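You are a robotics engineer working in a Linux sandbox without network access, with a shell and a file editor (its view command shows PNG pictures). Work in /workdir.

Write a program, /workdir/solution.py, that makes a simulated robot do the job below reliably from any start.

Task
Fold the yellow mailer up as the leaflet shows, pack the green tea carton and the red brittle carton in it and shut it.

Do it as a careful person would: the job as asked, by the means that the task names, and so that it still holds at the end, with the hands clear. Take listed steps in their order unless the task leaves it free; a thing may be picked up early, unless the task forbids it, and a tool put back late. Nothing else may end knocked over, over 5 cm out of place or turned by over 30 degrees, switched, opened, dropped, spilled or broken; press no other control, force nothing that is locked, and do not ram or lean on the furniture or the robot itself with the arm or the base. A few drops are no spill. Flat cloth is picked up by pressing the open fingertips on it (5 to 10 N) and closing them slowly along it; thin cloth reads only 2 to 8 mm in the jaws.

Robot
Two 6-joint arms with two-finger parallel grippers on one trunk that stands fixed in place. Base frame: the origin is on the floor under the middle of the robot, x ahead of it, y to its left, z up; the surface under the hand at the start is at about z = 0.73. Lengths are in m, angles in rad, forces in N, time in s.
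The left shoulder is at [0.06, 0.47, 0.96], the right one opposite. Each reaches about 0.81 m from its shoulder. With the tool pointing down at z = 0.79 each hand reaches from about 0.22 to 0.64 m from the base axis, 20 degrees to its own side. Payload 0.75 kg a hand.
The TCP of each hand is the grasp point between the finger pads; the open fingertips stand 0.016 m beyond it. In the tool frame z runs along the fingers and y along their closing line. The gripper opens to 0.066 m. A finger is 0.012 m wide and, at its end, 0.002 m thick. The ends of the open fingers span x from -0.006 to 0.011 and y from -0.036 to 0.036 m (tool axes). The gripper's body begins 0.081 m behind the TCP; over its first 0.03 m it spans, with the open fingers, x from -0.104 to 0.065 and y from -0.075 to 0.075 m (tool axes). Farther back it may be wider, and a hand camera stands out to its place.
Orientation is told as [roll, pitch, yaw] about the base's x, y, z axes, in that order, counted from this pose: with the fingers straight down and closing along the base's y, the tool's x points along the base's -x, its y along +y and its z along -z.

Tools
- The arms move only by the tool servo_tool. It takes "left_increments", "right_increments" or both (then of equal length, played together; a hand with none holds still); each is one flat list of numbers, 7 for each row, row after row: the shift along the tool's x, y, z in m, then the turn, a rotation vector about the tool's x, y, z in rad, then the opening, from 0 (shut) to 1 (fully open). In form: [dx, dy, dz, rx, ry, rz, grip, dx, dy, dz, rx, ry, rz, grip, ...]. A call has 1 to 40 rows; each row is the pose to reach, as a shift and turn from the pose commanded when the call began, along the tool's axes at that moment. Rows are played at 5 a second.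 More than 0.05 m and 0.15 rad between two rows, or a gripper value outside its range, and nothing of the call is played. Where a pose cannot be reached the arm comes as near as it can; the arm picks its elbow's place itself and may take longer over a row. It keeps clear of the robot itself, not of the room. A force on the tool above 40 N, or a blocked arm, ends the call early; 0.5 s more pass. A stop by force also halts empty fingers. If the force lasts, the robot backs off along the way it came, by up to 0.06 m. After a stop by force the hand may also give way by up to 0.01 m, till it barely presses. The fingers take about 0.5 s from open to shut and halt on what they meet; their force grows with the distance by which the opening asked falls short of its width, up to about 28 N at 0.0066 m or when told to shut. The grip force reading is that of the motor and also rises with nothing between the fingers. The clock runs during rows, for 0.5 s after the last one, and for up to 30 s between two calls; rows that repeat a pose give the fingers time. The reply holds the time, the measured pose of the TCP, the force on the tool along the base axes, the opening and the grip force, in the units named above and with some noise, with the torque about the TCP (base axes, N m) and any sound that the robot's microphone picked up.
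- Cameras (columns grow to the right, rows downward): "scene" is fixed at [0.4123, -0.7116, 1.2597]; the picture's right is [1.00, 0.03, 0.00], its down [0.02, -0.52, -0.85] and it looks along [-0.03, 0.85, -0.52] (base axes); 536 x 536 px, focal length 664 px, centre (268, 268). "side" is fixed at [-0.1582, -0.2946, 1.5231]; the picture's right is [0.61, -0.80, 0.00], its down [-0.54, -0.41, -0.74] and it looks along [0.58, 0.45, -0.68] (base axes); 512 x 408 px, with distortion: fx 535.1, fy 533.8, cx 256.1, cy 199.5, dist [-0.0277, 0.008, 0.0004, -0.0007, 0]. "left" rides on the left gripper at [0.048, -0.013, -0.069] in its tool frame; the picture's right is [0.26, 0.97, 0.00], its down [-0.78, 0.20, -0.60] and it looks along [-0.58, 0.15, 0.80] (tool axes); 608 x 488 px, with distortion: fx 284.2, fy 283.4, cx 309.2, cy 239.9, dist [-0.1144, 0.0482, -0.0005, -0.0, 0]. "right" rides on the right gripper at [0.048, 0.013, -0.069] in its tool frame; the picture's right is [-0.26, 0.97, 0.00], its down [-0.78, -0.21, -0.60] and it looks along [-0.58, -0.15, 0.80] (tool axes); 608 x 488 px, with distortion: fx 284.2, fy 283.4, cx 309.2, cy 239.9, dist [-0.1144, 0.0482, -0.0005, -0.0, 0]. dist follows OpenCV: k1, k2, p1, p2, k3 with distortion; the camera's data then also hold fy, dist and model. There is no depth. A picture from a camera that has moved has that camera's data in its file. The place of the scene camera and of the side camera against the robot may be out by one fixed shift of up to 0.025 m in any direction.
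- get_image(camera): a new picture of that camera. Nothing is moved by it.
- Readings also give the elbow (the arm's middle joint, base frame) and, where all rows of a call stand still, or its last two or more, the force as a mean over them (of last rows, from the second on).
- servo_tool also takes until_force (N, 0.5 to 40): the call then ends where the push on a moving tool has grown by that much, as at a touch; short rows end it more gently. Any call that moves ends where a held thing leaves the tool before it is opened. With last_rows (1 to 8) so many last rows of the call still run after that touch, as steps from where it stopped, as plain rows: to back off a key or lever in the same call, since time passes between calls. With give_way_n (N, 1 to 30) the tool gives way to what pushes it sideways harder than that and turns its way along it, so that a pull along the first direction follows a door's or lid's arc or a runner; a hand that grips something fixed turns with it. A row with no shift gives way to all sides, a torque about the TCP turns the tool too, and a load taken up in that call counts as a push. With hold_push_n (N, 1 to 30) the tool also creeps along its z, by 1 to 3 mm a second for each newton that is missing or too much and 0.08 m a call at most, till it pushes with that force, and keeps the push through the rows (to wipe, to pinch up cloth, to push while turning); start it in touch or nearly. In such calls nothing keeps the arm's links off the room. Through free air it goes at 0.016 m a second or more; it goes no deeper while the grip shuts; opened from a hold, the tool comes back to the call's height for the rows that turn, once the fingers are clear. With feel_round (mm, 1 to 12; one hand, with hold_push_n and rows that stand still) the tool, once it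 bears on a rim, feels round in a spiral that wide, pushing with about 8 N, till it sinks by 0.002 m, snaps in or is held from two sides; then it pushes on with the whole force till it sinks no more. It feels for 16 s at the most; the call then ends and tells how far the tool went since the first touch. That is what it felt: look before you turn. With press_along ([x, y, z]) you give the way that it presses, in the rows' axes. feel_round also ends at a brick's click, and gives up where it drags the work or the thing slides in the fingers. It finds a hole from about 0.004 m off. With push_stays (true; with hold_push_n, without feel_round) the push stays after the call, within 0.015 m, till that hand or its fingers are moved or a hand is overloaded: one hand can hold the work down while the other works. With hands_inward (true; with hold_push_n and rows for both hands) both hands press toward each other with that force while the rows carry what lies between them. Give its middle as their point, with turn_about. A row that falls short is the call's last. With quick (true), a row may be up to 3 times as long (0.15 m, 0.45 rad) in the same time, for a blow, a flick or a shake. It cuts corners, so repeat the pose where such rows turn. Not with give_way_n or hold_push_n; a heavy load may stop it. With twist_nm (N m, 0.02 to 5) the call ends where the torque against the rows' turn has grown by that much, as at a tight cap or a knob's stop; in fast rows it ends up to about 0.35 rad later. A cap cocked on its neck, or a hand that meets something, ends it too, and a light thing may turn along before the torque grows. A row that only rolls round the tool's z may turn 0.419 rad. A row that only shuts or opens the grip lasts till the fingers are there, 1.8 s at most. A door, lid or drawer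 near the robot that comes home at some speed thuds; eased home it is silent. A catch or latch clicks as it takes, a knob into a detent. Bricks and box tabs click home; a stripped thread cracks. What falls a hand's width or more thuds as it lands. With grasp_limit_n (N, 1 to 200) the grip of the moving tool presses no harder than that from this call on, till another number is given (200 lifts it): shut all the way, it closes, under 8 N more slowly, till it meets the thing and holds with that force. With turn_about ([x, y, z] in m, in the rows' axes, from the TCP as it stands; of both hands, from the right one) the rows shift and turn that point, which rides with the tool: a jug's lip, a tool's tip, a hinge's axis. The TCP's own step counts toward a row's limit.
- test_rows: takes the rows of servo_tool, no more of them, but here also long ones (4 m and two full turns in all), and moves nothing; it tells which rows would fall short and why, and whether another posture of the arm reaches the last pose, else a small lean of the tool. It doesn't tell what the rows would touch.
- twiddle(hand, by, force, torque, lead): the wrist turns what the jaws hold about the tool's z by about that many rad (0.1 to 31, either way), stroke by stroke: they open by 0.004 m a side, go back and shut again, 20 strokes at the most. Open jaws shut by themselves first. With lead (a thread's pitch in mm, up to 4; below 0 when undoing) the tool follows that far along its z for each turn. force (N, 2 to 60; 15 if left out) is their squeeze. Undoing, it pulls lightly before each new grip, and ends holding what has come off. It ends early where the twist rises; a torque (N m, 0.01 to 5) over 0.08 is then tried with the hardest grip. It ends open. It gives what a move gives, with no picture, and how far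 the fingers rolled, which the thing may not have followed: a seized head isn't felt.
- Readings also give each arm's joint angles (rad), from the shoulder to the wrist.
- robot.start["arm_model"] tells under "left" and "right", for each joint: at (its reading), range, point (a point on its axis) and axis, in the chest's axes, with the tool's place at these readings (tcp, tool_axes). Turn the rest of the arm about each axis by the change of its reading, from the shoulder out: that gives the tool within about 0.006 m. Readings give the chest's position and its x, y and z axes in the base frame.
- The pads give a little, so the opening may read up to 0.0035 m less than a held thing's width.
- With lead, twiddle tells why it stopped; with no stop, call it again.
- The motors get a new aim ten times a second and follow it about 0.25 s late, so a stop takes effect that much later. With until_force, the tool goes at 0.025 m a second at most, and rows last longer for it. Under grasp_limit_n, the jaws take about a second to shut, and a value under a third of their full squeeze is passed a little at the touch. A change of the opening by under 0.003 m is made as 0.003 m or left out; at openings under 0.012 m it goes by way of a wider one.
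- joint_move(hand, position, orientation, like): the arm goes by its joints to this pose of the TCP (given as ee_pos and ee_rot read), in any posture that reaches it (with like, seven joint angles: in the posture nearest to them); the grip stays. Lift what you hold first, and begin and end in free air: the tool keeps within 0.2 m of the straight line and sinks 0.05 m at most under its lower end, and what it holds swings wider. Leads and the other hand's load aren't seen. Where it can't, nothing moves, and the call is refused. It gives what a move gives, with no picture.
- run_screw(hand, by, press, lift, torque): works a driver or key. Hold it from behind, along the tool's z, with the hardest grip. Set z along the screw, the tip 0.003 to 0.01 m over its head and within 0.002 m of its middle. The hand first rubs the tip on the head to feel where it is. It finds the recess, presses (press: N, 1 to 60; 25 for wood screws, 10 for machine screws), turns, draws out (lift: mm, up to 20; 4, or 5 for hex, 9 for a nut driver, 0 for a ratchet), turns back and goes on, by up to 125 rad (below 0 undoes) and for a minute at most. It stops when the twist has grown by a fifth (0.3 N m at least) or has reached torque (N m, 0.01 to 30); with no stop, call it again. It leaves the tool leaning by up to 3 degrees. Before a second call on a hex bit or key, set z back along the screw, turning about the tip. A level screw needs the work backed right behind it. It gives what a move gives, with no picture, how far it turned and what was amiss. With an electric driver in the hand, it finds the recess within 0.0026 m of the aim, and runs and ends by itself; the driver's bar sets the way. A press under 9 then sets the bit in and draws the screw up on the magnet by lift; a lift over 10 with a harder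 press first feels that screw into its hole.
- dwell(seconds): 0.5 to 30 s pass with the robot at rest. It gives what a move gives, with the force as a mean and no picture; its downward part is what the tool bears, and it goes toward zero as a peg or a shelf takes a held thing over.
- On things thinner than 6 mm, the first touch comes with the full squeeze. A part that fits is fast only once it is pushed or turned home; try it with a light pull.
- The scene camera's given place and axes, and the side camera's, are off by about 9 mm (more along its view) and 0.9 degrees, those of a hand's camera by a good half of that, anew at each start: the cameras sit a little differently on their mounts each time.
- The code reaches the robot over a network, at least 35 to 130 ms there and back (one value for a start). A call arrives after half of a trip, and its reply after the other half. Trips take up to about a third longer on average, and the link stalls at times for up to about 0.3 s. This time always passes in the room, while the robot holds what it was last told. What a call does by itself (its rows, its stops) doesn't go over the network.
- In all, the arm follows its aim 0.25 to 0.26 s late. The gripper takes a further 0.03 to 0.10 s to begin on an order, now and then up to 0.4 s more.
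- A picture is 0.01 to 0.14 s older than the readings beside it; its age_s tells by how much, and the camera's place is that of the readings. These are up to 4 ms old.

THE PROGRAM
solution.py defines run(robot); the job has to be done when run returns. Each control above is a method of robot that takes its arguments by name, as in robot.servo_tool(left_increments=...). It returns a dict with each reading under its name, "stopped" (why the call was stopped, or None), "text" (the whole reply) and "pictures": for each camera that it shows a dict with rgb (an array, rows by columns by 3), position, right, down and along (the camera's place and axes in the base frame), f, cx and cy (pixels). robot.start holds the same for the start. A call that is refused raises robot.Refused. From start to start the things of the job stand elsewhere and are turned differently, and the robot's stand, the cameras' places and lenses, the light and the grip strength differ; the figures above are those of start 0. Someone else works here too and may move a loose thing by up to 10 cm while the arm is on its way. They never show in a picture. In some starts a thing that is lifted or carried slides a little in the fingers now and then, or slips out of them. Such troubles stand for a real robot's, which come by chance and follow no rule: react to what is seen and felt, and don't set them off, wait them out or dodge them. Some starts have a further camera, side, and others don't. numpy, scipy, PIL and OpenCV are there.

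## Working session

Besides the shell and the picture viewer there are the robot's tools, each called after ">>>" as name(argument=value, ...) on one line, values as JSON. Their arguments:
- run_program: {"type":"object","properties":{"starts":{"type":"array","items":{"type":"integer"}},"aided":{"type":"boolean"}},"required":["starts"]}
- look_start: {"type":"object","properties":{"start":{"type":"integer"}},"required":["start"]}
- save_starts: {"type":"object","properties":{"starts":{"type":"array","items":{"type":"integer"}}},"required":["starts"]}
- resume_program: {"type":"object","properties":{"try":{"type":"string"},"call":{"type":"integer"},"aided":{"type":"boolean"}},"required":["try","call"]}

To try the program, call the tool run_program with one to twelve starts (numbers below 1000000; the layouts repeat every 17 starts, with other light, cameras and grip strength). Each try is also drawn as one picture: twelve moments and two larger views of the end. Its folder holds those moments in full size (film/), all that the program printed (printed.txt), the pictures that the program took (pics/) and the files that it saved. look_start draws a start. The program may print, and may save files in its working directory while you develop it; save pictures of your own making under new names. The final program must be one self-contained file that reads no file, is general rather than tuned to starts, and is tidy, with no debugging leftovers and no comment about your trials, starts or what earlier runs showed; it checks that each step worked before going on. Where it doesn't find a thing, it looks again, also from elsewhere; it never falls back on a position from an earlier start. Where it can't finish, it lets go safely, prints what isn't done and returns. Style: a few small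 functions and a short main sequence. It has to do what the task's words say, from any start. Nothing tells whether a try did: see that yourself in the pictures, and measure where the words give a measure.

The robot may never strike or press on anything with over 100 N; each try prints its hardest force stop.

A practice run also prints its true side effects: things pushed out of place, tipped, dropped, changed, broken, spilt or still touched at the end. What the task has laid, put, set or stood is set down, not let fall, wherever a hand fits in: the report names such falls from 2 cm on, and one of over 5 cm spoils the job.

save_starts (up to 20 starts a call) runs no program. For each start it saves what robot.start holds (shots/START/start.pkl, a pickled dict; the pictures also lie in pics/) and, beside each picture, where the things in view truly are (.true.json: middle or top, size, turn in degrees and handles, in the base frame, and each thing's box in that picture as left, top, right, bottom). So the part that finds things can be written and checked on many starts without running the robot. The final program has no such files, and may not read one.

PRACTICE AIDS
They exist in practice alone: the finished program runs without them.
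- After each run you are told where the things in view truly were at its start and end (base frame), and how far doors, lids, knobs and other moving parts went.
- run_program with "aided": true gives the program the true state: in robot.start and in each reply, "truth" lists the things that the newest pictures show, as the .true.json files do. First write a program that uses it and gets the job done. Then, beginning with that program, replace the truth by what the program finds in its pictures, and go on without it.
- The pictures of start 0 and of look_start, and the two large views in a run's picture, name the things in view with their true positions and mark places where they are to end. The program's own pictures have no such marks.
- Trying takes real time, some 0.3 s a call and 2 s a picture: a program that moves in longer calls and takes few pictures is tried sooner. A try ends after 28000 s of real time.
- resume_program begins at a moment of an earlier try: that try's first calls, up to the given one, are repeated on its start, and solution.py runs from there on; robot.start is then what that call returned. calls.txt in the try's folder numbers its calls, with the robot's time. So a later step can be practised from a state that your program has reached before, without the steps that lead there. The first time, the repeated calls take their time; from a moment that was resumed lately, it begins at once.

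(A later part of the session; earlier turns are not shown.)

```bash
cd /workdir && cat p/a_geom.py p/b_arm.py
```

```text
"""Folds the yellow mailer, packs the two cartons in it and shuts it.

The mailer's frame has its origin under the middle of the floor panel, x toward the lid and y to
the left. Places on the mailer are given in mm and degrees for its left half and mirrored for the right.
"""
import re
from collections import namedtuple
from contextlib import suppress
from itertools import product

import cv2
import numpy as np
from scipy.optimize import least_squares
from scipy.spatial.transform import Rotation

TABLE = 0.73
BOARD = 2.6
OPENING = 0.066
SIDES = {'left': 1, 'right': -1}
OTHER = {'left': 'right', 'right': 'left'}


class Trouble(Exception):
    """A step did not work out."""


# ---------------------------------------------------------------- geometry

def exp(vector):
    return cv2.Rodrigues(np.asarray(vector, float))[0]


def log(matrix):
    return Rotation.from_matrix(matrix).as_rotvec()


def pose(place=(0, 0, 0), turn=np.eye(3)):
    result = np.eye(4)
    result[:3, :3], result[:3, 3] = turn, place
    return result


def inv(frame):
    return pose(-frame[:3, :3].T @ frame[:3, 3], frame[:3, :3].T)


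def apply(frame, points):
    return np.asarray(points) @ frame[:3, :3].T + frame[:3, 3]


def gap(a, b):
    """Shift and turn that lead from pose b to pose a."""
    return np.r_[a[:3, 3] - b[:3, 3], log(a[:3, :3] @ b[:3, :3].T)]


def moved(frame, change):
    return pose(frame[:3, 3] + change[:3], exp(change[3:]) @ frame[:3, :3])


def unit(vectors):
    return vectors / (np.linalg.norm(vectors, axis=-1, keepdims=True) + 1e-12)


def about(axis, degrees, point=(0, 0, 0)):
    """The turn about an axis through a point (mm)."""
    turn, point = exp(np.radians(degrees) * np.asarray(axis)), np.asarray(point) / 1000
    return pose(point - turn @ point, turn)


def on_table(x, y, degrees):
    return pose([x, y, TABLE], exp([0, 0, np.radians(degrees)]))


def heading(frame):
    return np.degrees(np.arctan2(frame[1, 0], frame[0, 0]))


# ---------------------------------------------------------------- the mailer

Panel = namedtuple('Panel', 'parent hinge axis outline')


def both_halves(half):
    return half + [(x, -y) for x, y in reversed(half)]


def make_panels():
    panels = {
        'floor': Panel(None, None, None, both_halves([(-56.5, 93.2), (56.5, 93.2)])),
        'front wall': Panel('floor', (-56.5, 0), (0, 1, 0), both_halves(
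            [(-110.5, 0.1), (-112, 5.3), (-115.8, 9.1), (-121, 10.5), (-121, 90), (-56.5, 90)])),
        'back wall': Panel('floor', (56.5, 0), (0, -1, 0), both_halves([(56.5, 90), (121.5, 90)])),
        'lid': Panel('back wall', (121.5, 0), (0, -1, 0), both_halves([(121.5, 82), (231.4, 82)])),
        'tuck flap': Panel('lid', (231.4, 0), (0, -1, 0), both_halves(
            [(231.4, 77.5), (269, 77.5), (279.5, 74.7), (287.2, 67), (290, 56.5)]))}
    ear = [(60, 90), (60, 138), (63, 142), (104, 142), (117, 117), (119, 90)]
    inner = [(-53.8, 165), (-51, 228.4), (-40, 228.4), (-38.5, 231), (-21, 231), (-19.5, 228.4)]
    inner += [(-x, y) for x, y in reversed(inner)]
    for side, sign in SIDES.items():
        for name, parent, outline in (
                ('front ear', 'front wall', [(-x, y) for x, y in reversed(ear)]),
                ('back ear', 'back wall', ear),
                ('outer wall', 'floor', [(-57.5, 93.2), (-57.5, 158.3), (57.5, 158.3), (57.5, 93.2)]),
                ('wall top', side + ' outer wall', [(-53.8, 158.3), (-53.8, 165), (53.8, 165), (53.8, 158.3)]),
                ('inner wall', side + ' wall top', inner),
                ('lid wing', 'lid', [(124.6, 82), (127.5, 95), (134.6, 108), (147.8, 122), (170, 138),
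                                     (205, 138), (224, 82)])):
            outline = [(x, sign * y) for x, y in outline][::sign]
            panels[f'{side} {name}'] = Panel(parent, (0, outline[0][1]), (sign, 0, 0), outline)
    return panels


PANELS = make_panels()
CREASES = list(PANELS)[1:]


def panel_frames(place, angles):
    """For each panel, the frame that takes points of the flat blank to where they are now."""
    frames = {'floor': place}
    for name in CREASES:
        parent, hinge, axis, _ = PANELS[name]
        frames[name] = frames[parent] @ about(axis, angles.get(name, 0), (*hinge, BOARD / 2))
    return frames


# ---------------------------------------------------------------- the arms

JOINTS = [0, 1, 3, 4, 5, 6]
STIFFNESS = np.array([100, 265, 227, 40, 80, 20.])
PLAY = np.array([.006, .011, .007, .003, .002, .004])
SAG = np.array([0, -.007, .002, 0, 0, 0])
POINTING_DOWN = np.diag([-1., 1., -1.])

Key = namedtuple('Key', 'pose grip push step')


def camera_pose(picture):
    axes = np.array([picture['right'], picture['down'], picture['along']]).T
    return pose(picture['position'], Rotation.from_matrix(axes).as_matrix())


class Arm:
    """One arm's kinematics, its calibration and what it was last told."""

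    def __init__(self, start, side):
        model, chest = start['arm_model'][side], np.array(start['chest position'])
        self.side = side
        self.home = np.array(model['at'])[JOINTS]
        self.limits = np.array(model['range'])[JOINTS].T + [[0.02], [-0.02]]
        self.points = np.array(model['point'])[JOINTS] + chest
        self.axes = unit(np.array(model['axis'])[JOINTS])
        self.tool = pose(model['tcp'] + chest, Rotation.from_matrix(np.array(model['tool_axes']).T).as_matrix())
        self.offsets = np.zeros(6)
        self.grip = min(1., start[side + '_width'] / OPENING)
        self.read(start)
        self.restart()
        self.mount = inv(self.reading) @ camera_pose(start['pictures'][side])

    def read(self, reply):
        turn = Rotation.from_euler('xyz', reply[self.side + '_ee_rot']).as_matrix() @ POINTING_DOWN
        self.reading = pose(reply[self.side + '_ee_pos'], turn)
        self.joints = self.solve(self.reading, np.array(reply[self.side + '_joint angles'])[JOINTS], 0.1)[0]
        self.width = reply[self.side + '_width']

    def restart(self):
        """Takes the measured pose as the commanded one."""
        self.command, self.goal = self.reading, self.joints + self.offsets
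        self.lead, self.push = np.zeros(6), np.zeros(3)

    def chain(self, joints):
        """The tool's pose and the Jacobian."""
        frame, points, axes = np.eye(4), [], []
        for point, axis, angle in zip(self.points, self.axes, joints - self.home):
            points.append(apply(frame, point))
            axes.append(frame[:3, :3] @ axis)
            turn = exp(axis * angle)
            frame = frame @ pose(point - turn @ point, turn)
        frame = frame @ self.tool
        return frame, np.r_[np.cross(axes, frame[:3, 3] - points).T, np.transpose(axes)]

    def forward(self, joints):
        return self.chain(joints)[0]

    def solve(self, target, joints, slack=0.):
        """The joints for a pose, near the given ones, and whether they reach it."""
        for _ in range(50):
            frame, jacobian = self.chain(joints)
            miss = gap(target, frame)
            if np.abs(miss).max() < 1e-5:
                return joints, True
            change = np.linalg.solve(jacobian.T @ jacobian + 1e-5 * np.eye(6), jacobian.T @ miss)
            joints = joints + change * min(1, 0.3 / np.abs(change).max())
            joints = np.clip(joints, self.limits[0] - slack, self.limits[1] + slack)
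        return joints, False

    def posture(self, target):
        """Joints for a pose with the wrist bent down, whatever the present ones are."""
        for swing, roll in product((0, SIDES[self.side] * 1.2), (0, 2, -2)):
            joints, reached = self.solve(target, np.array([0.9, 0.5, 1.2, swing, 1.2, roll]))
            if reached and abs(joints[3]) < 2.2 and joints[4] > -0.3:
                return joints
        raise Trouble(f'the {self.side} hand cannot reach {target[:3, 3].round(3)}')

    def where(self):
        return self.forward(self.joints + self.offsets)

    def route(self, keys):
        """Rows (joints, grip, push) through the keys: straight, or by the joints for a key with no step."""
        rows, joints, grip, push = [], self.goal, self.grip, self.push
        for key in keys:
            begin = self.forward(joints)
            if key.step is None:
                way = [joints, self.posture(key.pose)]
            else:
                way, change = [joints], gap(key.pose, begin)
                sizes = np.linalg.norm([change[:3] / key.step, change[3:] / 0.12, (key.push - push) / 8], axis=1)
                count = max(1, int(np.ceil(sizes.max())))
                for part in np.outer(np.arange(1, count + 1) / count, change):
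                    reached, found = self.solve(moved(begin, part), way[-1])
                    if not found:
                        raise Trouble(f'the {self.side} hand cannot reach {key.pose[:3, 3].round(3)}')
                    way.append(reached)
            way = [row for a, b in zip(way, way[1:]) for row in self.between(a, b)]
            for part, row in zip(np.arange(1, len(way) + 1) / len(way), way):
                rows.append((row, grip + part * (key.grip - grip), push + part * (key.push - push)))
            joints, grip, push = rows[-1]
        return rows

    def between(self, a, b):
        """Evenly spaced joints from a to b, close enough for the rows' limits."""
        for count in range(max(1, int(np.abs(b - a).max() / 0.2)), 200):
            way = np.linspace(a, b, count + 1)
            poses = [self.forward(joints) for joints in way]
            steps = np.array([gap(p, q) for p, q in zip(poses, poses[1:])])
            if np.linalg.norm(steps[:, :3], axis=1).max() < 0.038 and np.linalg.norm(steps[:, 3:], axis=1).max() < 0.125:
                break
        return list(way[1:])

    def rejoin(self, rows):
        return [(joints, *rows[0][1:]) for joints in self.between(self.goal, rows[0][0])] + rows[1:]

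    def increments(self, rows):
        """The rows as servo_tool takes them, led on for the joints' friction, their sag and the push."""
        numbers, origin = [], inv(self.command)
        for joints, self.grip, self.push in rows:
            self.lead = np.clip(self.lead + 3 * (joints - self.goal), -PLAY, PLAY)
            self.goal = joints
            strain = self.chain(joints)[1][:3].T @ self.push / STIFFNESS
            self.command = self.forward(joints - self.offsets + self.lead + SAG + strain)
            step = origin @ self.command
            numbers += [*step[:3, 3], *log(step[:3, :3]), np.clip(self.grip, 0, 1)]
        return [float(number) for number in numbers]


def key(side, frame, tip, toward, lean, spin=0, grip=0., finger=0, push=(0, 0, 0), step=12):
    """A pose of the hand with a fingertip at a place (mm) in a frame; mirrored for the right side.

    The fingers point down, leaning toward an azimuth. With spin 0 or 180 the jaws lie in the plane of
    the lean, and finger is 1 for the lower tip, -1 for the upper one and 0 for the middle between them.
    """
    mirror = np.diag([1, SIDES[side], 1])
    turn = (about((0, 0, 1), toward - 90) @ about((1, 0, 0), lean))[:3, :3] @ POINTING_DOWN @ exp([0, 0, np.radians(spin)])
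    point = np.array([0.003, -finger * np.cos(np.radians(spin)) * (grip * OPENING / 2 + 0.0005), 0.016])
    local = pose(mirror @ (np.array(tip) / 1000 - turn @ point), mirror @ turn @ mirror)
    return Key(frame @ local, grip, frame[:3, :3] @ mirror @ push, step and step / 1000)
```

```bash
cd /workdir && cat p/f_fold.py
```

```text
# ---------------------------------------------------------------- folding

UP = np.array([0., 0., 1.])
SPRING_BACK = 25


def swung(panel, point, angles):
    """Where a point of the flat blank (mm) lies in the mailer's frame at these crease angles."""
    return apply(panel_frames(np.eye(4), angles)[panel], np.array(point) / 1000) * 1000


def away(cell, side, distance=0.06):
    """Keys that ease a hand's push and draw it straight back along its fingers."""
    arm = cell.arms[side]
    here = arm.forward(arm.goal)
    return [Key(here @ pose((0, 0, -back)), arm.grip, np.zeros(3), 0.03) for back in (0, distance)]


def press(cell, side, x, y, toward, lean, spin, grip=0., force=22):
    """Keys that hold the blank down with the fingertips."""
    def at(height, **more):
        return key(side, cell.place, (x, y + (height - BOARD) * np.tan(np.radians(lean)) / 2, height), toward, lean, spin, grip, **more)
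    return [at(90, step=None), at(12, step=30), at(BOARD, step=5), at(BOARD, push=-UP * force)]


def drag(cell, target):
    """Slides the blank over the table under the fingertips of both hands."""
    here = cell.place

    def tip(side, place, height):
        spots = [np.array([x, SIDES[side] * y, height]) / 1000 for x, y in ((0, 130), (85, 120), (185, 115))]
        return apply(place, next(spot for spot in spots if apply(here, spot)[0] > max(0.275, here[0, 3] - 0.045)))

    def at(side, place, height, push=(0, 0, 0), step=12):
        return key(side, pose(tip(side, place, height)), (0, 0, 0), -90, 25 if side == 'left' else 42, 180, push=push, step=step)
    cell.move(**{side: [at(side, here, 90, step=None)] for side in SIDES})
    ways = {side: [at(side, here, 14, step=38), at(side, here, BOARD, step=4), at(side, here, BOARD, -UP * 7)] for side in SIDES}
    for side, way in ways.items():
        shift = (tip(side, target, 0) - tip(side, here, 0)) * (1, SIDES[side], 1)
        pull = 2.5 * shift / max(np.linalg.norm(shift), 0.01) - UP * 7
        for part in np.linspace(0, 1, 13)[1:]:
            change = part * gap(target, here)
            way.append(at(side, pose(here[:3, 3] + change[:3], exp(change[3:]) @ here[:3, :3]), BOARD, pull, 30))
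        way += [way[-1], at(side, target, BOARD, -UP * 4), at(side, target, BOARD), at(side, target, 90, step=30)]
    cell.move(**ways)
    cell.place = target
    survey(cell, 'left')


def pry(cell, flap, edge, toward, force, angle=48):
    """Bends a flat flap up by pushing on its cut edge with one left fingertip, along the flap."""
    out = -np.array([np.cos(np.radians(toward)), np.sin(np.radians(toward)), 0])
    edge = np.array([*edge, 0.])
    length = (edge - (*PANELS[flap].hinge, 0)) @ out
    hinge = edge - length * out

    def at(tip, push=(0, 0, 0), step=5, lean=4):
        return key('left', cell.place, tip, toward, lean, 180, 1, 1, push, step)

    def arc(degrees, share=1., beyond=1):
        along = out * np.cos(np.radians(degrees)) + UP * np.sin(np.radians(degrees))
        return at(hinge + along * (length + beyond), -along * force * share, 5 if beyond == 1 else 15, np.interp(degrees, (0, 50), (4, 12)))
    cell.move(left=[at(edge + out * 12 + UP * 70, step=None)])
    survey(cell, 'left')
    way = [at(edge + out * 12 + UP * 4, step=20), at(edge + out * 5, step=3), at(edge + out, -out * 2 - UP, 2), at(edge + out, -out * force - UP)]
    cell.move(left=way + [arc(degrees) for degrees in range(0, angle + 1, 4)]); say(cell, 'pried', 'left')
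    cell.move(left=[arc(angle, 0.5), arc(angle, 0), arc(angle, 0, 30)])
    survey(cell, 'left', flap)


def push_front_wall(cell, angle, wait):
    slope = np.array([np.sin(np.radians(16.5)), 0, -np.cos(np.radians(16.5))])

    def at(wall, shift=(0, 0, 0), force=0., step=12):
        hinge, along = np.array([-56.5, -35, 1]), np.array([-np.cos(np.radians(wall)), 0, np.sin(np.radians(wall))])
        tip = hinge + along * 64.5 + np.interp(wall, (50, 74), (9, 17)) * (slope if wall < 74 else -along) + shift
        frame = cell.place @ pose(tip / 1000) @ about((-1, 0, 0), np.interp(wall, (60, 110), (0, 15)))
        return key('left', frame, (0, 0, 0), 0, 12, 180, 1, 1, -along * force, step)
    now = cell.angles['front wall']
    way = [at(now, (-14, 0, 30), step=20), at(now, (-12, 0, 0)), at(now, step=4)]
    way += [at(wall, force=np.interp(wall, (40, 60), (3, 0)), step=7) for wall in np.linspace(now, 74, 9)]
    way += [at(wall) for wall in np.linspace(74, angle, 7)[1:]] + [at(angle)] * 5 * wait
    cell.move(left=way); say(cell, 'over', 'left')
    cell.move(left=[at(wall, step=20) for wall in np.linspace(angle, 74, 5)] + [at(74, (-5, 0, 55), step=25)])


def swing_lid(cell, angle, wait):
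    def at(wall, y, lean, z=0., lid=None, step=14):
        angles = {'back wall': wall, 'lid': min(10, wall / 4) if lid is None else lid}
        frame = cell.place @ pose(swung('lid', (160, y, z), angles) / 1000) @ about((0, -1, 0), min(1.2 * wall, 78))
        return key('left', frame, (0, 0, 0), -95, lean, 180, 1, 1, step=step)
    way = [at(0, 175, 55, 50, step=None), at(0, 152, 55, 3), at(0, 104, 55, 2.5, step=8), at(10, 92, 62, step=8), at(22, 80, 74), at(38, 70, 86)]
    way += [at(wall, 70, 88) for wall in np.linspace(38, angle, 8)[1:]] + [at(angle, 70, 88)] * 5 * wait
    cell.move(left=way); say(cell, 'swung', 'left')
    way = [at(wall, 70, 88, -10, 0, 25) for wall in np.linspace(angle, angle / 2, 4)]
    cell.move(left=way + [at(angle / 2, 175, 88, -15, 0, step=30)])


def behind_lid(cell, wall, gap=2., y=68, step=14):
    """A key with the shut left fingers behind the back wall."""
    tip = swung('back wall', (np.interp(wall, (90, 130), (142, 112)), y, -gap), {'back wall': wall})
    toward, lean = np.interp(wall, (60, 100), (-100, -117)), np.interp(wall, (100, 160), (82, 48))
    return key('left', cell.place, tip, toward, lean, -108, step=step)


def beside(cell, side, spin=180):
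    return key(side, cell.place, (0, 180, 130), -90, 40, spin, step=None)


def reach_behind_lid(cell):
    now = cell.angles['back wall']
    return [beside(cell, 'left', -140), behind_lid(cell, now + 10, 30, 200, step=None),
            behind_lid(cell, now, 18, 170, step=30), behind_lid(cell, now, 14, step=20)]


def crease_front_wall(cell, tilt, twist):
    """Holds the flat front wall down and lifts the rest by the left wing, so that the wall's crease takes a set.

    The wing, which was bent to get under the lid, is bent back meanwhile.
    """
    def at(tilt, wing, grip=0., y=100, step=14):
        frames = panel_frames(about((0, -1, 0), tilt, (*PANELS['front wall'].hinge, 0)), {**cell.angles, 'left lid wing': wing})
        return key('left', cell.place @ frames['left lid wing'], (178, y, BOARD / 2), -97, 90, 180, grip, step=step)
    now = cell.angles['left lid wing']
    cell.move(right=press(cell, 'right', -84, 60, -88, 45, -90, force=20))
    way = [beside(cell, 'left'), at(0, now, 1, 165, None), at(0, now, 1, step=20)] + [at(0, now, grip) for grip in (0.6, 0.3, 0, 0, 0)]
    way += [at(part * tilt, now * (1 - part)) for part in np.linspace(0, 1, 8)[1:]] + [at(tilt, -twist / 2)] + [at(tilt, -twist)] * 8
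    cell.move(left=way); say(cell, 'tilted', 'left')
    way = [at(part * tilt, 0, step=22) for part in np.linspace(1, 0, 5)] + [at(0, 0, grip) for grip in (0.4, 0.8, 0.8)]
    cell.move(left=way + [at(0, 0, 0.8, 165, 25), beside(cell, 'left')])
    cell.move(right=away(cell, 'right', 0.1))


def push_back_wall(cell, angle, wait):
    now = cell.angles['back wall']
    way = reach_behind_lid(cell) + [behind_lid(cell, wall) for wall in np.linspace(now, angle, 12)] + [behind_lid(cell, angle)] * 5 * wait
    cell.move(left=way); say(cell, 'over', 'left')
    way = [behind_lid(cell, wall, step=22) for wall in np.linspace(angle, angle / 2, 6)]
    cell.move(left=way + [behind_lid(cell, angle / 2, 12, 180, step=30), beside(cell, 'left')])


def pinch_front_wall(cell, side, height=0., grip=0., force=12., **more):
    return key(side, cell.place, (-56.5, 42, 42 + height), -90, 32, -90, grip, push=-UP * force, **more)


def take_front_wall(cell, side):
    return [pinch_front_wall(cell, side, 60, 0.7, 0, step=None), pinch_front_wall(cell, side, 0, 0.7, 0, step=20),
            *[pinch_front_wall(cell, side, 0, grip, 0) for grip in (0.3, 0, 0, 0)], pinch_front_wall(cell, side)]


def leave_front_wall(cell, side):
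    return [pinch_front_wall(cell, side, 0, grip, 0) for grip in (0, 0.3, 0.6, 0.6)] + [pinch_front_wall(cell, side, 60, 0.6, 0, step=25)]


def behind_back_wall(cell, side, wall, gap=0., y=70, **more):
    return key(side, cell.place, swung('back wall', (108, y, -2 - gap), {'back wall': wall}), -113, 70, -90, **more)


def push_ear(cell, side, end, angle, wait):
    wall, ear, sign = end + ' wall', f'left {end} ear', 1 if end == 'back' else -1
    height, lean, spin = (12, 53, 180) if end == 'back' else (22, 54, -110)

    def at(turn, z=0., step=10, shift=(0, 0, 0)):
        tip = swung(ear, (sign * (56.5 + height), 132, z), {wall: cell.angles[wall], ear: turn})
        return key(side, cell.place, tip + shift, -90 + sign * np.interp(turn, (60, 150), (0, 18)), lean, spin, step=step)
    now = cell.angles[f'{side} {end} ear']
    way = [at(now, -18, None, (0, 60, 70)), at(now, -18, 30, (0, 25, 0)), at(now, -18, 15)]
    way += [at(turn, np.interp(turn, (0, 90, 150), (-6, -1, -4))) for turn in np.linspace(now, angle, 11)[1:]]
    cell.move(**{side: way + way[-1:] * 5 * wait}); say(cell, 'ear over', side)
    way = [at(turn, -3, 18) for turn in np.linspace(angle, angle / 2, 5)]
    cell.move(**{side: way + [at(angle / 2, -3, 35, (0, 90, 60))]})


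def chain_point(outer, top, reach, z=0.):
    angles = {'left outer wall': outer, 'left wall top': top / 2, 'left inner wall': top / 2}
    return swung('left inner wall', (0, 165 + reach, z), angles)


def raise_side(cell, side, wait):
    other, sign = OTHER[side], SIDES[side]

    def at(tip, step=14):
        return key(side, cell.place, tip + np.array([-12, 0, 0]), -90, 50, 180, 1, 1, step=step)

    def holding(degrees, aside, force=0):
        held = pinch_front_wall(cell, other, force=force)
        change = pose((0, -sign * aside / 1000, degrees / 1000)) @ about((sign, 0, 0), degrees, (0, -sign * 93, 0))
        return held._replace(pose=cell.place @ change @ inv(cell.place) @ held.pose, step=0.007)
    cell.move(**{other: [holding(0, 0), holding(6, 0), holding(6, 40)], side: [at((0, 208, 70), None)]})
    cell.move(**{side: [at((0, 208, 4)), at((0, 192, 4), 10)]}); say(cell, 'lifted', side)
    cell.move(**{other: [holding(6, 0), holding(0, 0), holding(0, 0, 12)]}); say(cell, 'down', side)
    way = [at(chain_point(outer, np.interp(outer, (0, 90), (10, 30)), 24)) for outer in np.linspace(0, 90, 10)]
    way += [at(chain_point(92, 45, 22))] * 5 * wait
    cell.move(**{side: way}); say(cell, 'up', side)
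    rest = chain_point(45, 15, 22, -12)
    cell.move(**{side: [at(chain_point(70, 30, 22), 20), at(rest, 20), at(rest + (0, 75, 25), 25)]})


def roll_side(cell, side):
    def jaws(inner, outer, step=9, grip=None):
        inner, outer = np.array(inner[-2:]), np.array(outer[-2:])
        across = inner - outer
        lean = np.degrees(np.arctan2(across[1], -across[0]))
        tilt = about((0, -1, 0), np.interp(lean, (30, 55), (22, 8)))
        frame = cell.place @ pose(np.array([-8, *(inner + outer) / 2]) * (1, SIDES[side], 1) / 1000) @ tilt
        return key(side, frame, (0, 0, 0), -90, lean, 180, min(1, np.linalg.norm(across) / 66) if grip is None else grip, step=step)

    def leading(tip, step=12):
        return jaws(tip, tip + np.array([0, 38, -54]), step)
    outer, top = cell.angles[side + ' outer wall'], cell.angles[side + ' wall top'] + cell.angles[side + ' inner wall']
    start = chain_point(outer, top, 42, -16)
    way = [leading(start + (0, 5, 35), 25), leading(start, 20)]
    way += [leading(chain_point(*angles, 44, -1)) for angles in np.linspace((outer, top), (91, 42), 6)]
    cell.move(**{side: way}); say(cell, 'upright', side)
    way = [jaws(chain_point(90, turn, 46, -1), (95, np.interp(turn, (42, 90, 120, 150, 180), (50, 42, 31, 23, 20)))) for turn in np.linspace(50, 170, 13)]
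    cell.move(**{side: way}); say(cell, 'down', side)
    cell.move(**{side: [jaws((84, 20), (95, 20), 5, grip) for grip in (0.1, 0, 0, 0, 0)]}); say(cell, 'squeeze', side)
    cell.move(**{side: [jaws((84, 20), (95, 20), grip=0.4)] * 4}); say(cell, 'open', side)
    cell.move(**{side: away(cell, side, 0.09)}); say(cell, 'out', side)


def bring(cell, target):
    """Drags the blank until it lies at the target."""
    for _ in range(4):
        drag(cell, target)
        miss = np.abs(gap(cell.place, target))
        if miss[:2].max() < 0.008 and miss[5] < 0.05:
            return
    raise Trouble('the mailer does not slide into place')


def slide_box(cell, side, target):
    """Slides the box, which the hand holds by its front wall, to the target."""
    ease = pinch_front_wall(cell, side, force=0)
    cell.place = target
    cell.move(**{side: [ease, pinch_front_wall(cell, side, force=0)]})
```

```bash
cd /workdir && cat p/c_see.py p/d_cell.py
```

```text
# ---------------------------------------------------------------- seeing the mailer

NAMES = list(PANELS)
Edges = namedtuple('Edges', 'panel points outward joins')
Fit = namedtuple('Fit', 'score share place angles cameras information')


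def lineage(name):
    return lineage(PANELS[name].parent) + [name] if name else []


def sides_of(outline):
    """Start, end and outward normal of each side of an outline."""
    starts = np.array(outline, float)
    ends = np.roll(starts, -1, axis=0)
    turning = np.sign(np.sum(starts[:, 0] * ends[:, 1] - starts[:, 1] * ends[:, 0]))
    return starts, ends, unit(ends - starts)[:, ::-1] * (turning, -turning)


def make_edges(spacing=4):
    """Points along the panels' outlines and the floor's slots, with the panel that each is joined to."""
    slots = [[(a * 18, b * 84.3), (a * 41.3, b * 84.3), (a * 41.3, b * 89.2), (a * 18, b * 89.2)]
             for a in (1, -1) for b in (1, -1)]
    loops = [(index, panel.outline, 1) for index, panel in enumerate(PANELS.values())] + [(0, slot, -1) for slot in slots]
    found = []
    for index, outline, sign in loops:
        for start, end, normal in zip(*sides_of(outline)):
            count = int(np.linalg.norm(end - start) / spacing)
            for point in start + np.outer((np.arange(count) + 0.5) / max(count, 1), end - start):
                beyond = [other for other, panel in enumerate(PANELS.values())
                          if cv2.pointPolygonTest(np.float32(panel.outline), tuple(point + 0.7 * normal), False) > 0]
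                joins = -2 if sign < 0 else beyond[0] if beyond else -1
                found.append((index, np.r_[point, BOARD / 2] / 1000, np.r_[sign * normal, 0], joins))
    return Edges(*map(np.array, zip(*found)))


EDGES = make_edges()
HULLS = [sides_of(cv2.convexHull(np.float32(panel.outline))[:, 0] / 1000) for panel in PANELS.values()]
HANGS_ON = np.array([[crease in lineage(name) for crease in CREASES] for name in NAMES])


def first_hit(frames, eye, points):
    """Along the ray to each point: how far behind the point the first panel lies, and which it is."""
    parts = np.full((len(NAMES), len(points)), np.inf)
    for name, frame in frames.items():
        index = NAMES.index(name)
        starts, _, normals = HULLS[index]
        origin, rays = apply(inv(frame), eye), (points - eye) @ frame[:3, :3]
        part = (BOARD / 2000 - origin[2]) / (rays[:, 2] + 1e-12)
        spots = origin[:2] + part[:, None] * rays[:, :2]
        inside = (spots @ normals.T < np.sum(starts * normals, axis=1)).all(axis=1) & (part > 0)
        parts[index, inside] = part[inside]
    behind = (parts.min(axis=0) - 1) * np.linalg.norm(points - eye, axis=1)
    return behind, np.where(np.isfinite(behind), parts.argmin(axis=0), -3)


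def disc(radius):
    return cv2.getStructuringElement(cv2.MORPH_ELLIPSE, (2 * radius + 1, 2 * radius + 1))


class View:
    """A picture, what its pixels show, the pose of its camera and the doubt in that pose."""

    def __init__(self, picture, frame, doubt):
        self.frame, self.doubt = frame, np.repeat(doubt, 3)
        self.focal = np.array([picture['f'], picture.get('fy', picture['f'])])
        self.centre, self.distortion = np.array([picture['cx'], picture['cy']]), picture.get('dist', [0] * 5)
        rgb = np.float32(picture['rgb'])
        smooth = cv2.GaussianBlur(rgb, (0, 0), 1.2)
        self.red, self.green, self.blue = np.moveaxis(smooth / (smooth.sum(axis=2, keepdims=True) + 12), 2, 0)
        self.yellow = (self.green - self.blue > 0.17) & (self.red > self.green - 0.06)
        grey = np.uint8((np.abs(self.red - self.blue) < 0.11) & (np.abs(self.red - self.green) < 0.1))
        self.hidden = cv2.dilate(cv2.morphologyEx(grey, cv2.MORPH_OPEN, disc(5)), disc(4)) > 0
        yellowness = cv2.GaussianBlur(rgb[..., 1] - rgb[..., 2], (0, 0), 0.8)
        weight = cv2.dilate(np.uint8(self.yellow), disc(2)) * ~self.hidden / (cv2.dilate(yellowness, disc(3)).clip(0) + 15)
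        self.slopes = np.dstack([cv2.Sobel(yellowness, -1, *way) / 4 * weight for way in ((1, 0), (0, 1))])

    def project(self, points, frame=None):
        """Pixels of points in the base frame; far outside the picture for those not ahead of the camera."""
        local = apply(inv(self.frame if frame is None else frame), points)
        flat = local[..., :2] / np.maximum(local[..., 2:], 1e-4)
        square = np.sum(flat ** 2, axis=-1, keepdims=True).clip(0, 4)
        k1, k2, p1, p2, _ = self.distortion
        flat = flat * (1 + k1 * square + k2 * square ** 2 + 2 * flat.clip(-2, 2) @ [[p2], [p1]]) + square * [p2, p1]
        return (flat * self.focal + self.centre).clip(-9000, 9000)

    def sample(self, image, pixels, outside=0):
        pixels = np.float32(pixels)
        return cv2.remap(np.float32(image) if image.dtype == bool else image, pixels.reshape(-1, *pixels.shape[-2:]),
                         None, cv2.INTER_LINEAR, borderValue=outside).reshape(*pixels.shape[:-1], *image.shape[2:])

    def outline(self, frames, camera):
        """The mailer's edges that the camera should show: panel, place, outward direction and more."""
        eye = camera[:3, 3]
        edges = Edges(*(column[np.isin(EDGES.panel, [NAMES.index(name) for name in frames])] for column in EDGES))
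        every = np.array([frames.get(name, np.zeros((4, 4))) for name in NAMES])
        stack = every[edges.panel]
        points = np.einsum('nij,nj->ni', stack[:, :3, :3], edges.points) + stack[:, :3, 3]
        outward, faces = np.einsum('nij,nj->ni', stack[:, :3, :3], edges.outward), stack[:, :3, 2]
        rays, along = unit(points - eye), np.cross(faces, outward)
        across, facing = unit(np.cross(along, rays)), np.sum(faces * rays, axis=1)
        across *= np.sign(np.sum(across * outward, axis=1))[:, None]
        behind, met = first_hit(frames, eye, points + 0.0035 * across)
        crease = edges.joins >= 0
        shown = (first_hit(frames, eye, points - 0.0015 * outward)[0] > -0.002) & (np.abs(facing) > 0.1)
        shown &= (edges.joins == -2) | (behind > 0.003)
        shown &= ~crease | (facing * np.sum(every[edges.joins, :3, 2] * rays, axis=1) < 0)
        points = points + BOARD / 2000 * np.where(crease[:, None], across, -np.sign(facing)[:, None] * faces)
        either = (met >= 0) & (edges.joins != -2) & (crease | (np.sum(outward * rays, axis=1) > -0.2))
        shown &= self.sample(self.hidden, self.project(points, camera), 1) < 0.1
        return [column[shown] for column in (edges.panel, points, across, along, either)]

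    def match(self, frames, camera, reach):
        """Seeks each edge within reach (m) in the picture.

        Gives the panels, the points, how the pixel miss changes as a point moves, the miss, the pixels
        per metre, each edge's weight and how clearly it was found.
        """
        panels, points, across, along, either = self.outline(frames, camera)
        if not len(points):
            return panels, points, points, *np.zeros((4, 0))
        pixels = self.project(points, camera)
        change = np.stack([self.project(points + step, camera) - pixels for step in np.eye(3) * 1e-4], axis=2) / 1e-4
        tangent = np.einsum('nij,nj->ni', change, along)
        normal = unit(tangent)[:, ::-1] * (1, -1)
        scale = np.einsum('ni,nij,nj->n', normal, change, across)
        normal, scale = normal * np.sign(scale)[:, None], np.abs(scale)
        window = np.clip(reach * scale, 1.5, 45)[:, None]
        steps = np.arange(-1.3 * window.max() - 1, 1.3 * window.max() + 1, 0.6)
        slopes = self.sample(self.slopes, pixels[:, None] + steps[:, None] * normal[:, None])
        drop = -np.sum(slopes * normal[:, None], axis=2)
        drop = np.where(either[:, None], np.abs(drop), drop.clip(0)) * (drop / (np.linalg.norm(slopes, axis=2) + 1e-6)) ** 6
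        peaks = (drop >= np.roll(drop, 1, axis=1)) & (drop >= np.roll(drop, -1, axis=1))
        clear = peaks * np.clip((drop - 0.03) / np.where(either, 0.08, 0.2)[:, None], 0, 1) * np.exp(-(steps / window) ** 2)
        best, rows = (clear * (1 + drop)).argmax(axis=1).clip(1, len(steps) - 2), np.arange(len(points))
        before, peak, after = (drop[rows, best + side] for side in (-1, 0, 1))
        miss = steps[best] + 0.3 * np.clip((before - after) / np.minimum(before - 2 * peak + after, -1e-6), -1, 1)
        weight = np.minimum(1, np.linalg.norm(tangent, axis=1) * 0.004 / 6)
        return panels, points, np.einsum('ni,nij->nj', normal, change), miss, scale, weight, clear[rows, best]


def rate(views, cameras, frames, reach):
    """How well the pictures bear out the mailer's edges, and the share of them that is found."""
    matches = [view.match(frames, camera, reach) for view, camera in zip(views, cameras)]
    found, sought = sum(match[5] @ match[6] for match in matches), sum(match[5].sum() for match in matches)
    return found - 0.3 * sought, found / (sought + 5)


def fit(views, place, angles, doubt, reaches, unknown=()):
    """Fits the mailer's place, its creases and the cameras' poses to the edges in the views.

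    The doubt is that of the place (6 numbers) and of the creases; panels on unknown creases are left out.
    """
    spread = np.concatenate([doubt] + [view.doubt for view in views])
    state, first = np.zeros(len(spread)), len(doubt)

    def model():
        bent = {name: angles[name] + np.degrees(change) for name, change in zip(CREASES, state[6:])}
        frames = panel_frames(moved(place, state[:6]), bent)
        cameras = [moved(view.frame, change) for view, change in zip(views, state[first:].reshape(-1, 6))]
        return bent, frames, {name: frames[name] for name in NAMES if not set(lineage(name)) & set(unknown)}, cameras
    for reach in reaches:
        _, frames, known, cameras = model()
        hinges = np.array([apply(frames[name], np.r_[PANELS[name].hinge, BOARD / 2] / 1000) for name in CREASES])
        axes = np.array([frames[name][:3, :3] @ PANELS[name].axis for name in CREASES])
        blocks = []
        for index, (view, camera) in enumerate(zip(views, cameras)):
            panels, points, sense, miss, scale, weight, clear = view.match(known, camera, reach)
            rows = np.zeros((len(points), len(state)))
            rows[:, :6] = np.c_[sense, np.cross(points - frames['floor'][:3, 3], sense)]
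            rows[:, 6:first] = np.einsum('ni,nci->nc', sense, np.cross(axes, points[:, None] - hinges)) * HANGS_ON[panels]
            rows[:, first + 6 * index:][:, :6] = -np.c_[sense, np.cross(points - camera[:3, 3], sense)]
            noise = np.hypot(0.4, scale * reach / 4)
            blocks.append((rows / noise[:, None], miss / noise, weight * np.sqrt(clear) / 3))
        rows, misses, weights = (np.concatenate(column) for column in zip(*blocks))
        change = np.zeros(len(state))
        for _ in range(6):
            weighted = rows.T * weights / (1 + (misses - rows @ change) ** 2)
            information = weighted @ rows + np.diag(spread ** -2.)
            change = np.linalg.solve(information, weighted @ misses - state / spread ** 2)
        state += change
    bent, frames, known, cameras = model()
    score, share = rate(views, cameras, known, 0.002)
    return Fit(score - np.sum((state / spread) ** 2) / 2, share, frames['floor'], bent, cameras, information)


def seek(views, angles):
    """The place on the table at which the mailer, folded as it is, covers the most yellow."""
    lattice = np.mgrid[-117:290:18, -225:226:18].reshape(2, -1).T
    points = []
    for name, frame in panel_frames(np.eye(4), angles).items():
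        starts, _, normals = HULLS[NAMES.index(name)]
        inside = (lattice / 1000 @ normals.T < np.sum(starts * normals, axis=1)).all(axis=1)
        points += list(apply(frame, np.pad(lattice[inside] / 1000, ((0, 0), (0, 1)))))
    votes = [np.float32(2 * view.yellow - 1) * ~view.hidden for view in views]
    best = (0, 0.36, 0.14, 0)
    for shifts, turns in ((np.linspace(-0.18, 0.18, 19), np.arange(-90, 91, 10)), (np.linspace(-0.02, 0.02, 9), np.arange(-10, 11, 2))):
        spots = np.array([(best[1] + x, best[2] + y, 0) for x in shifts for y in shifts])
        found = []
        for degrees in best[3] + turns:
            spread = spots[:, None] + apply(on_table(0, 0, degrees), points)
            cover = sum(view.sample(vote, view.project(spread)).mean(axis=1) for view, vote in zip(views, votes))
            found.append((cover.max(), *spots[cover.argmax(), :2], degrees))
        best = max(found)
    if best[0] < 0.1:
        raise Trouble('the mailer is not in sight')
    return on_table(*best[1:])


# ---------------------------------------------------------------- seeing the table and the cartons

GRID_STEP = 0.003
GRID = np.mgrid[0.1:0.85:GRID_STEP, -0.35:0.75:GRID_STEP].transpose(1, 2, 0)
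Carton = namedtuple('Carton', 'name side size')
CARTONS = (Carton('red brittle carton', 'right', np.array([0.110, 0.042, 0.017])),
           Carton('green tea carton', 'left', np.array([0.105, 0.044, 0.019])))


def from_above(view, mask, height=0.):
    """A mask of the picture, laid out over the grid at a height above the table."""
    return view.sample(mask, view.project(np.dstack([GRID, np.full(GRID.shape[:2], TABLE + height)]))) > 0.5


def carton_mask(view, carton):
    if carton.name.startswith('red'):
        mask = view.red - 2 * view.green + view.blue > 0.24
    else:
        mask = (view.green - view.red > 0.13) & (view.green > view.blue - 0.02)
    return cv2.morphologyEx(np.uint8(mask), cv2.MORPH_OPEN, disc(1))


def free_table(views, place):
    """The grid's cells that some view shows as bare table, or as covered by a carton or the blank alone."""
    free = np.zeros(GRID.shape[:2], np.uint8)
    for view in views:
        wood = ~view.hidden & ~view.yellow & (view.red - view.blue > 0.11) & (view.red - view.green > 0.04)
        free |= from_above(view, wood | (carton_mask(view, CARTONS[0]) | carton_mask(view, CARTONS[1])).astype(bool))
    for panel in PANELS.values():
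        corners = apply(place, np.pad(np.array(panel.outline) / 1000, ((0, 0), (0, 1))))[:, :2]
        cv2.fillPoly(free, [np.int32((corners - GRID[0, 0]) / GRID_STEP)[:, ::-1]], 1)
    return cv2.morphologyEx(free, cv2.MORPH_CLOSE, disc(2))


def carton_corners(carton, place):
    return apply(place, np.mgrid[-0.5:1, -0.5:1, 0:2].reshape(3, -1).T * carton.size)


def fit_carton(view, carton, mask, place):
    """Fits the carton's silhouette to the patch of its colour. Gives the mean miss (m) and the place."""
    corners = view.project(carton_corners(carton, place))
    near = cv2.fillConvexPoly(np.zeros_like(mask), cv2.convexHull(np.int32(corners)), 1)
    count, labels = cv2.connectedComponents(mask)
    pixels = np.argwhere(np.isin(labels, np.unique(labels[(near & mask) > 0])))[:, ::-1]
    if len(pixels) < 40:
        return np.inf, place
    ways = np.array([(np.cos(turn), np.sin(turn)) for turn in np.linspace(0, 2 * np.pi, 48, endpoint=False)])
    outermost = pixels[(pixels @ ways.T).argmax(axis=0)]
    cut_off = view.sample(view.hidden, outermost + 3 * ways, 1) > 0.5
    scale = view.focal[0] / np.linalg.norm(place[:3, 3] - view.frame[:3, 3])

    def misses(change):
        model = view.project(carton_corners(carton, moved(place, np.r_[change[:2], 0, 0, 0, change[2]])))
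        miss = (np.sum(outermost * ways, axis=1) + 0.5 - (model @ ways.T).max(axis=0)) / scale
        return np.where(cut_off, miss.clip(0), miss)
    change = least_squares(misses, np.zeros(3), x_scale=(1, 1, 20), loss='soft_l1', f_scale=0.001).x
    miss = np.abs(misses(change)).mean() + 0.006 * cut_off.mean() + 0.7 / scale
    return miss, moved(place, np.r_[change[:2], 0, 0, 0, change[2]])


def find_carton(views, carton, height=0.):
    """The carton's place (the middle of its underside) if it lies flat at this height, else None."""
    found = [(0.008, None)]
    for view in views:
        mask = carton_mask(view, carton)
        plan = cv2.morphologyEx(np.uint8(from_above(view, mask > 0, height + carton.size[2] / 2)), cv2.MORPH_CLOSE, disc(3))
        for contour in cv2.findContours(plan, cv2.RETR_EXTERNAL, cv2.CHAIN_APPROX_SIMPLE)[0]:
            middle, (width, length), degrees = cv2.minAreaRect(contour[..., ::-1].copy())
            if 0.06 < max(width, length) * GRID_STEP < 0.17 and 0.025 < min(width, length) * GRID_STEP < 0.1:
                start = on_table(*GRID[0, 0] + np.array(middle) * GRID_STEP, degrees + 90 * (length > width))
                found.append(fit_carton(view, carton, mask, pose((0, 0, height)) @ start))
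    return min(found, key=lambda candidate: candidate[0])[1]


# ---------------------------------------------------------------- the cell

class Cell:
    """The robot and what is known of the mailer."""

    def __init__(self, robot):
        self.robot, self.reply = robot, robot.start
        self.arms = {side: Arm(robot.start, side) for side in SIDES}
        self.place, self.angles = None, dict.fromkeys(CREASES, 0.)
        self.fixed = {name: camera_pose(picture) for name, picture in robot.start['pictures'].items() if name not in SIDES}

    def view(self, camera, doubt=(0.002, 0.005)):
        picture = self.robot.get_image(camera=camera)['pictures'][camera]
        frame = self.fixed[camera] if camera in self.fixed else self.arms[camera].where() @ self.arms[camera].mount
        return View(picture, frame, doubt)

    def frames(self, **changes):
        return panel_frames(self.place, {**self.angles, **changes})

    def move(self, carrying=False, options=None, **keys):
        """Takes one hand or both through their keys."""
        routes = {side: self.arms[side].route(way) for side, way in keys.items()}
        while any(routes.values()):
            count = min(40, max(map(len, routes.values())))
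            rows = {side: (route + route[-1:] * count)[:count] for side, route in routes.items() if route}
            numbers = {side + '_increments': self.arms[side].increments(rows[side]) for side in rows}
            self.reply = self.robot.servo_tool(**numbers, **(options or {}))
            for arm in self.arms.values():
                arm.read(self.reply)
            stop = self.reply['stopped']
            if 'out of reach' in self.reply['text']: print('OUT OF REACH')
            if stop:
                for side in rows:
                    self.arms[side].restart()
                if carrying or 'left the tool' not in stop:
                    raise Trouble(stop)
                count = int(re.search(r'row (\d+)', self.reply['text']).group(1))
            routes = {side: routes[side][count:] for side in rows}
            if stop:
                routes = {side: self.arms[side].rejoin(route or rows[side][-1:]) for side, route in routes.items()}


# ---------------------------------------------------------------- calibration

FLAT = dict.fromkeys(CREASES, 0.)
RIGID = np.full(6 + len(CREASES), 1e-6)
NARROWING = (0.02, 0.014, 0.01, 0.006, 0.004, 0.0025, 0.0015, 0.0015)
CALIBRATION_POSES = (((0.02, 0.14, 0.19), -80, 25, 180), ((0, 0.13, 0.09), -90, 35, 115), ((0.04, 0.14, 0.08), -85, 45, -130),
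                     ((-0.01, 0.15, 0.11), -140, 20, -155), ((0.06, 0.14, 0.07), -100, 62, -100), ((0.02, 0.15, 0.11), -75, 18, 140))
Sighting = namedtuple('Sighting', 'side joints camera weights')


def place_camera(view, place, search):
    """The pose of a view's camera in the frame of the flat blank, and the weights of its errors."""
    starts = [place] + ([seek([view], FLAT)] if search else [])
    best = max((fit([view], start, FLAT, RIGID, NARROWING) for start in starts), key=lambda found: found.score)
    if best.score < 15 or best.share < 0.5:
        raise Trouble('the flat mailer is not seen clearly')
    spread = np.linalg.inv(best.information[-6:, -6:]) + np.diag(np.repeat([0.0004, 0.002], 3) ** 2)
    return inv(best.place) @ best.cameras[0], np.linalg.cholesky(np.linalg.inv(spread)).T


def adjust_arms(cell, sightings, mounts, place):
    """Finds the joint offsets, the camera mounts and the blank's place that explain the sightings."""
    spread = np.r_[np.tile([.015, .015, .015, .05, .04, .05, .004, .004, .009, .008, .008, .008], 2), .03, .03, .05]

    def misses(scaled):
        values = scaled * spread
        for (side, arm), own in zip(cell.arms.items(), values[:24].reshape(2, 12)):
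            arm.offsets, arm.mount = own[:6], mounts[side] @ pose(own[6:9], exp(own[9:]))
        cell.place = moved(place, np.r_[values[24:26], 0, 0, 0, values[26]])
        return np.concatenate([scaled] + [
            weights @ gap(cell.arms[side].forward(joints + cell.arms[side].offsets) @ cell.arms[side].mount, cell.place @ camera)
            for side, joints, camera, weights in sightings])
    before = {side: arm.offsets for side, arm in cell.arms.items()}
    left_over = misses(least_squares(misses, np.zeros(len(spread)), loss='soft_l1', f_scale=2).x)[len(spread):]
    for side, arm in cell.arms.items():
        arm.goal = arm.goal + arm.offsets - before[side]
    return np.sqrt(np.mean(left_over.reshape(-1, 6) ** 2, axis=1))


def calibrate(cell):
    """Looks at the flat blank from several poses to learn where the hands truly are. Gives the views."""
    mounts = {side: arm.mount for side, arm in cell.arms.items()}
    place = cell.place = seek([cell.view(camera) for camera in (*cell.fixed, *SIDES)], FLAT)
    middle = pose([np.clip(place[0, 3], 0.32, 0.36), np.clip(place[1, 3], 0.08, 0.13), TABLE])
    sightings, views = [], []
    for number, (tip, *posture) in enumerate(CALIBRATION_POSES):
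        cell.move(**{side: [key(side, middle, np.array(tip) * 1000, *posture, grip=1, step=None)] for side in SIDES})
        for side, arm in cell.arms.items():
            view = cell.view(side, (0.012, 0.05) if number < 2 else (0.005, 0.02))
            try:
                sightings.append(Sighting(side, arm.joints, *place_camera(view, cell.place, number < 2)))
                views.append(view)
            except Trouble:
                print('no sighting', number, side); continue
        misfit = adjust_arms(cell, sightings, mounts, place)
    print('misfit', misfit.round(1))
    for name in list(cell.fixed):
        try:
            cell.fixed[name] = cell.place @ place_camera(cell.view(name, (0.015, 0.015)), cell.place, True)[0]
        except Trouble:
            del cell.fixed[name]; print('dropped', name)
    for view, sighting in zip(views, sightings):
        view.frame = cell.place @ sighting.camera
    return views


# ---------------------------------------------------------------- keeping track of the mailer

def recognise(views, place, angles, loose):
    """Fits the mailer to the views; the loose creases may have any angle."""
    doubt = np.r_[0.02, 0.02, 0.0005, 0.003, 0.003, 0.1, np.radians([1 + min(5, abs(angles[name]) / 3) for name in CREASES])]
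    found = fit(views, place, angles, doubt, NARROWING, loose)
    if found.share < 0.6:
        starts = [seek(views, angles)]
        found = max([found] + [fit(views, start, angles, doubt, NARROWING, loose) for start in starts], key=lambda one: one.score)
    if not loose:
        return found
    angles = dict(found.angles)
    for number, crease in enumerate(loose):
        def support(degrees):
            frames = panel_frames(found.place, {**angles, crease: degrees})
            known = {name: frames[name] for name in NAMES if not set(lineage(name)) & set(loose[number + 1:])}
            return rate(views, found.cameras, known, 0.004)[0]
        angles[crease] = max(range(-12, 121, 4), key=support)
        doubt[6 + CREASES.index(crease)] = 0.1
    return fit(views, found.place, angles, doubt, NARROWING[3:])


def survey(cell, side, *loose):
    """Looks where the mailer is, as this side's hand sees it above all, and how its creases are bent."""
    views = [cell.view(side, (0.001, 0.004)), cell.view(OTHER[side], (0.0025, 0.006))]
    views += [cell.view(name, (0.003, 0.001)) for name in cell.fixed]
    found = recognise(views, cell.place, cell.angles, loose); logged(cell, views, loose, found)
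    if found.score < 15:
        raise Trouble('the mailer is not seen clearly')
    cell.place, cell.angles = on_table(*found.place[:2, 3], heading(found.place)), found.angles
```

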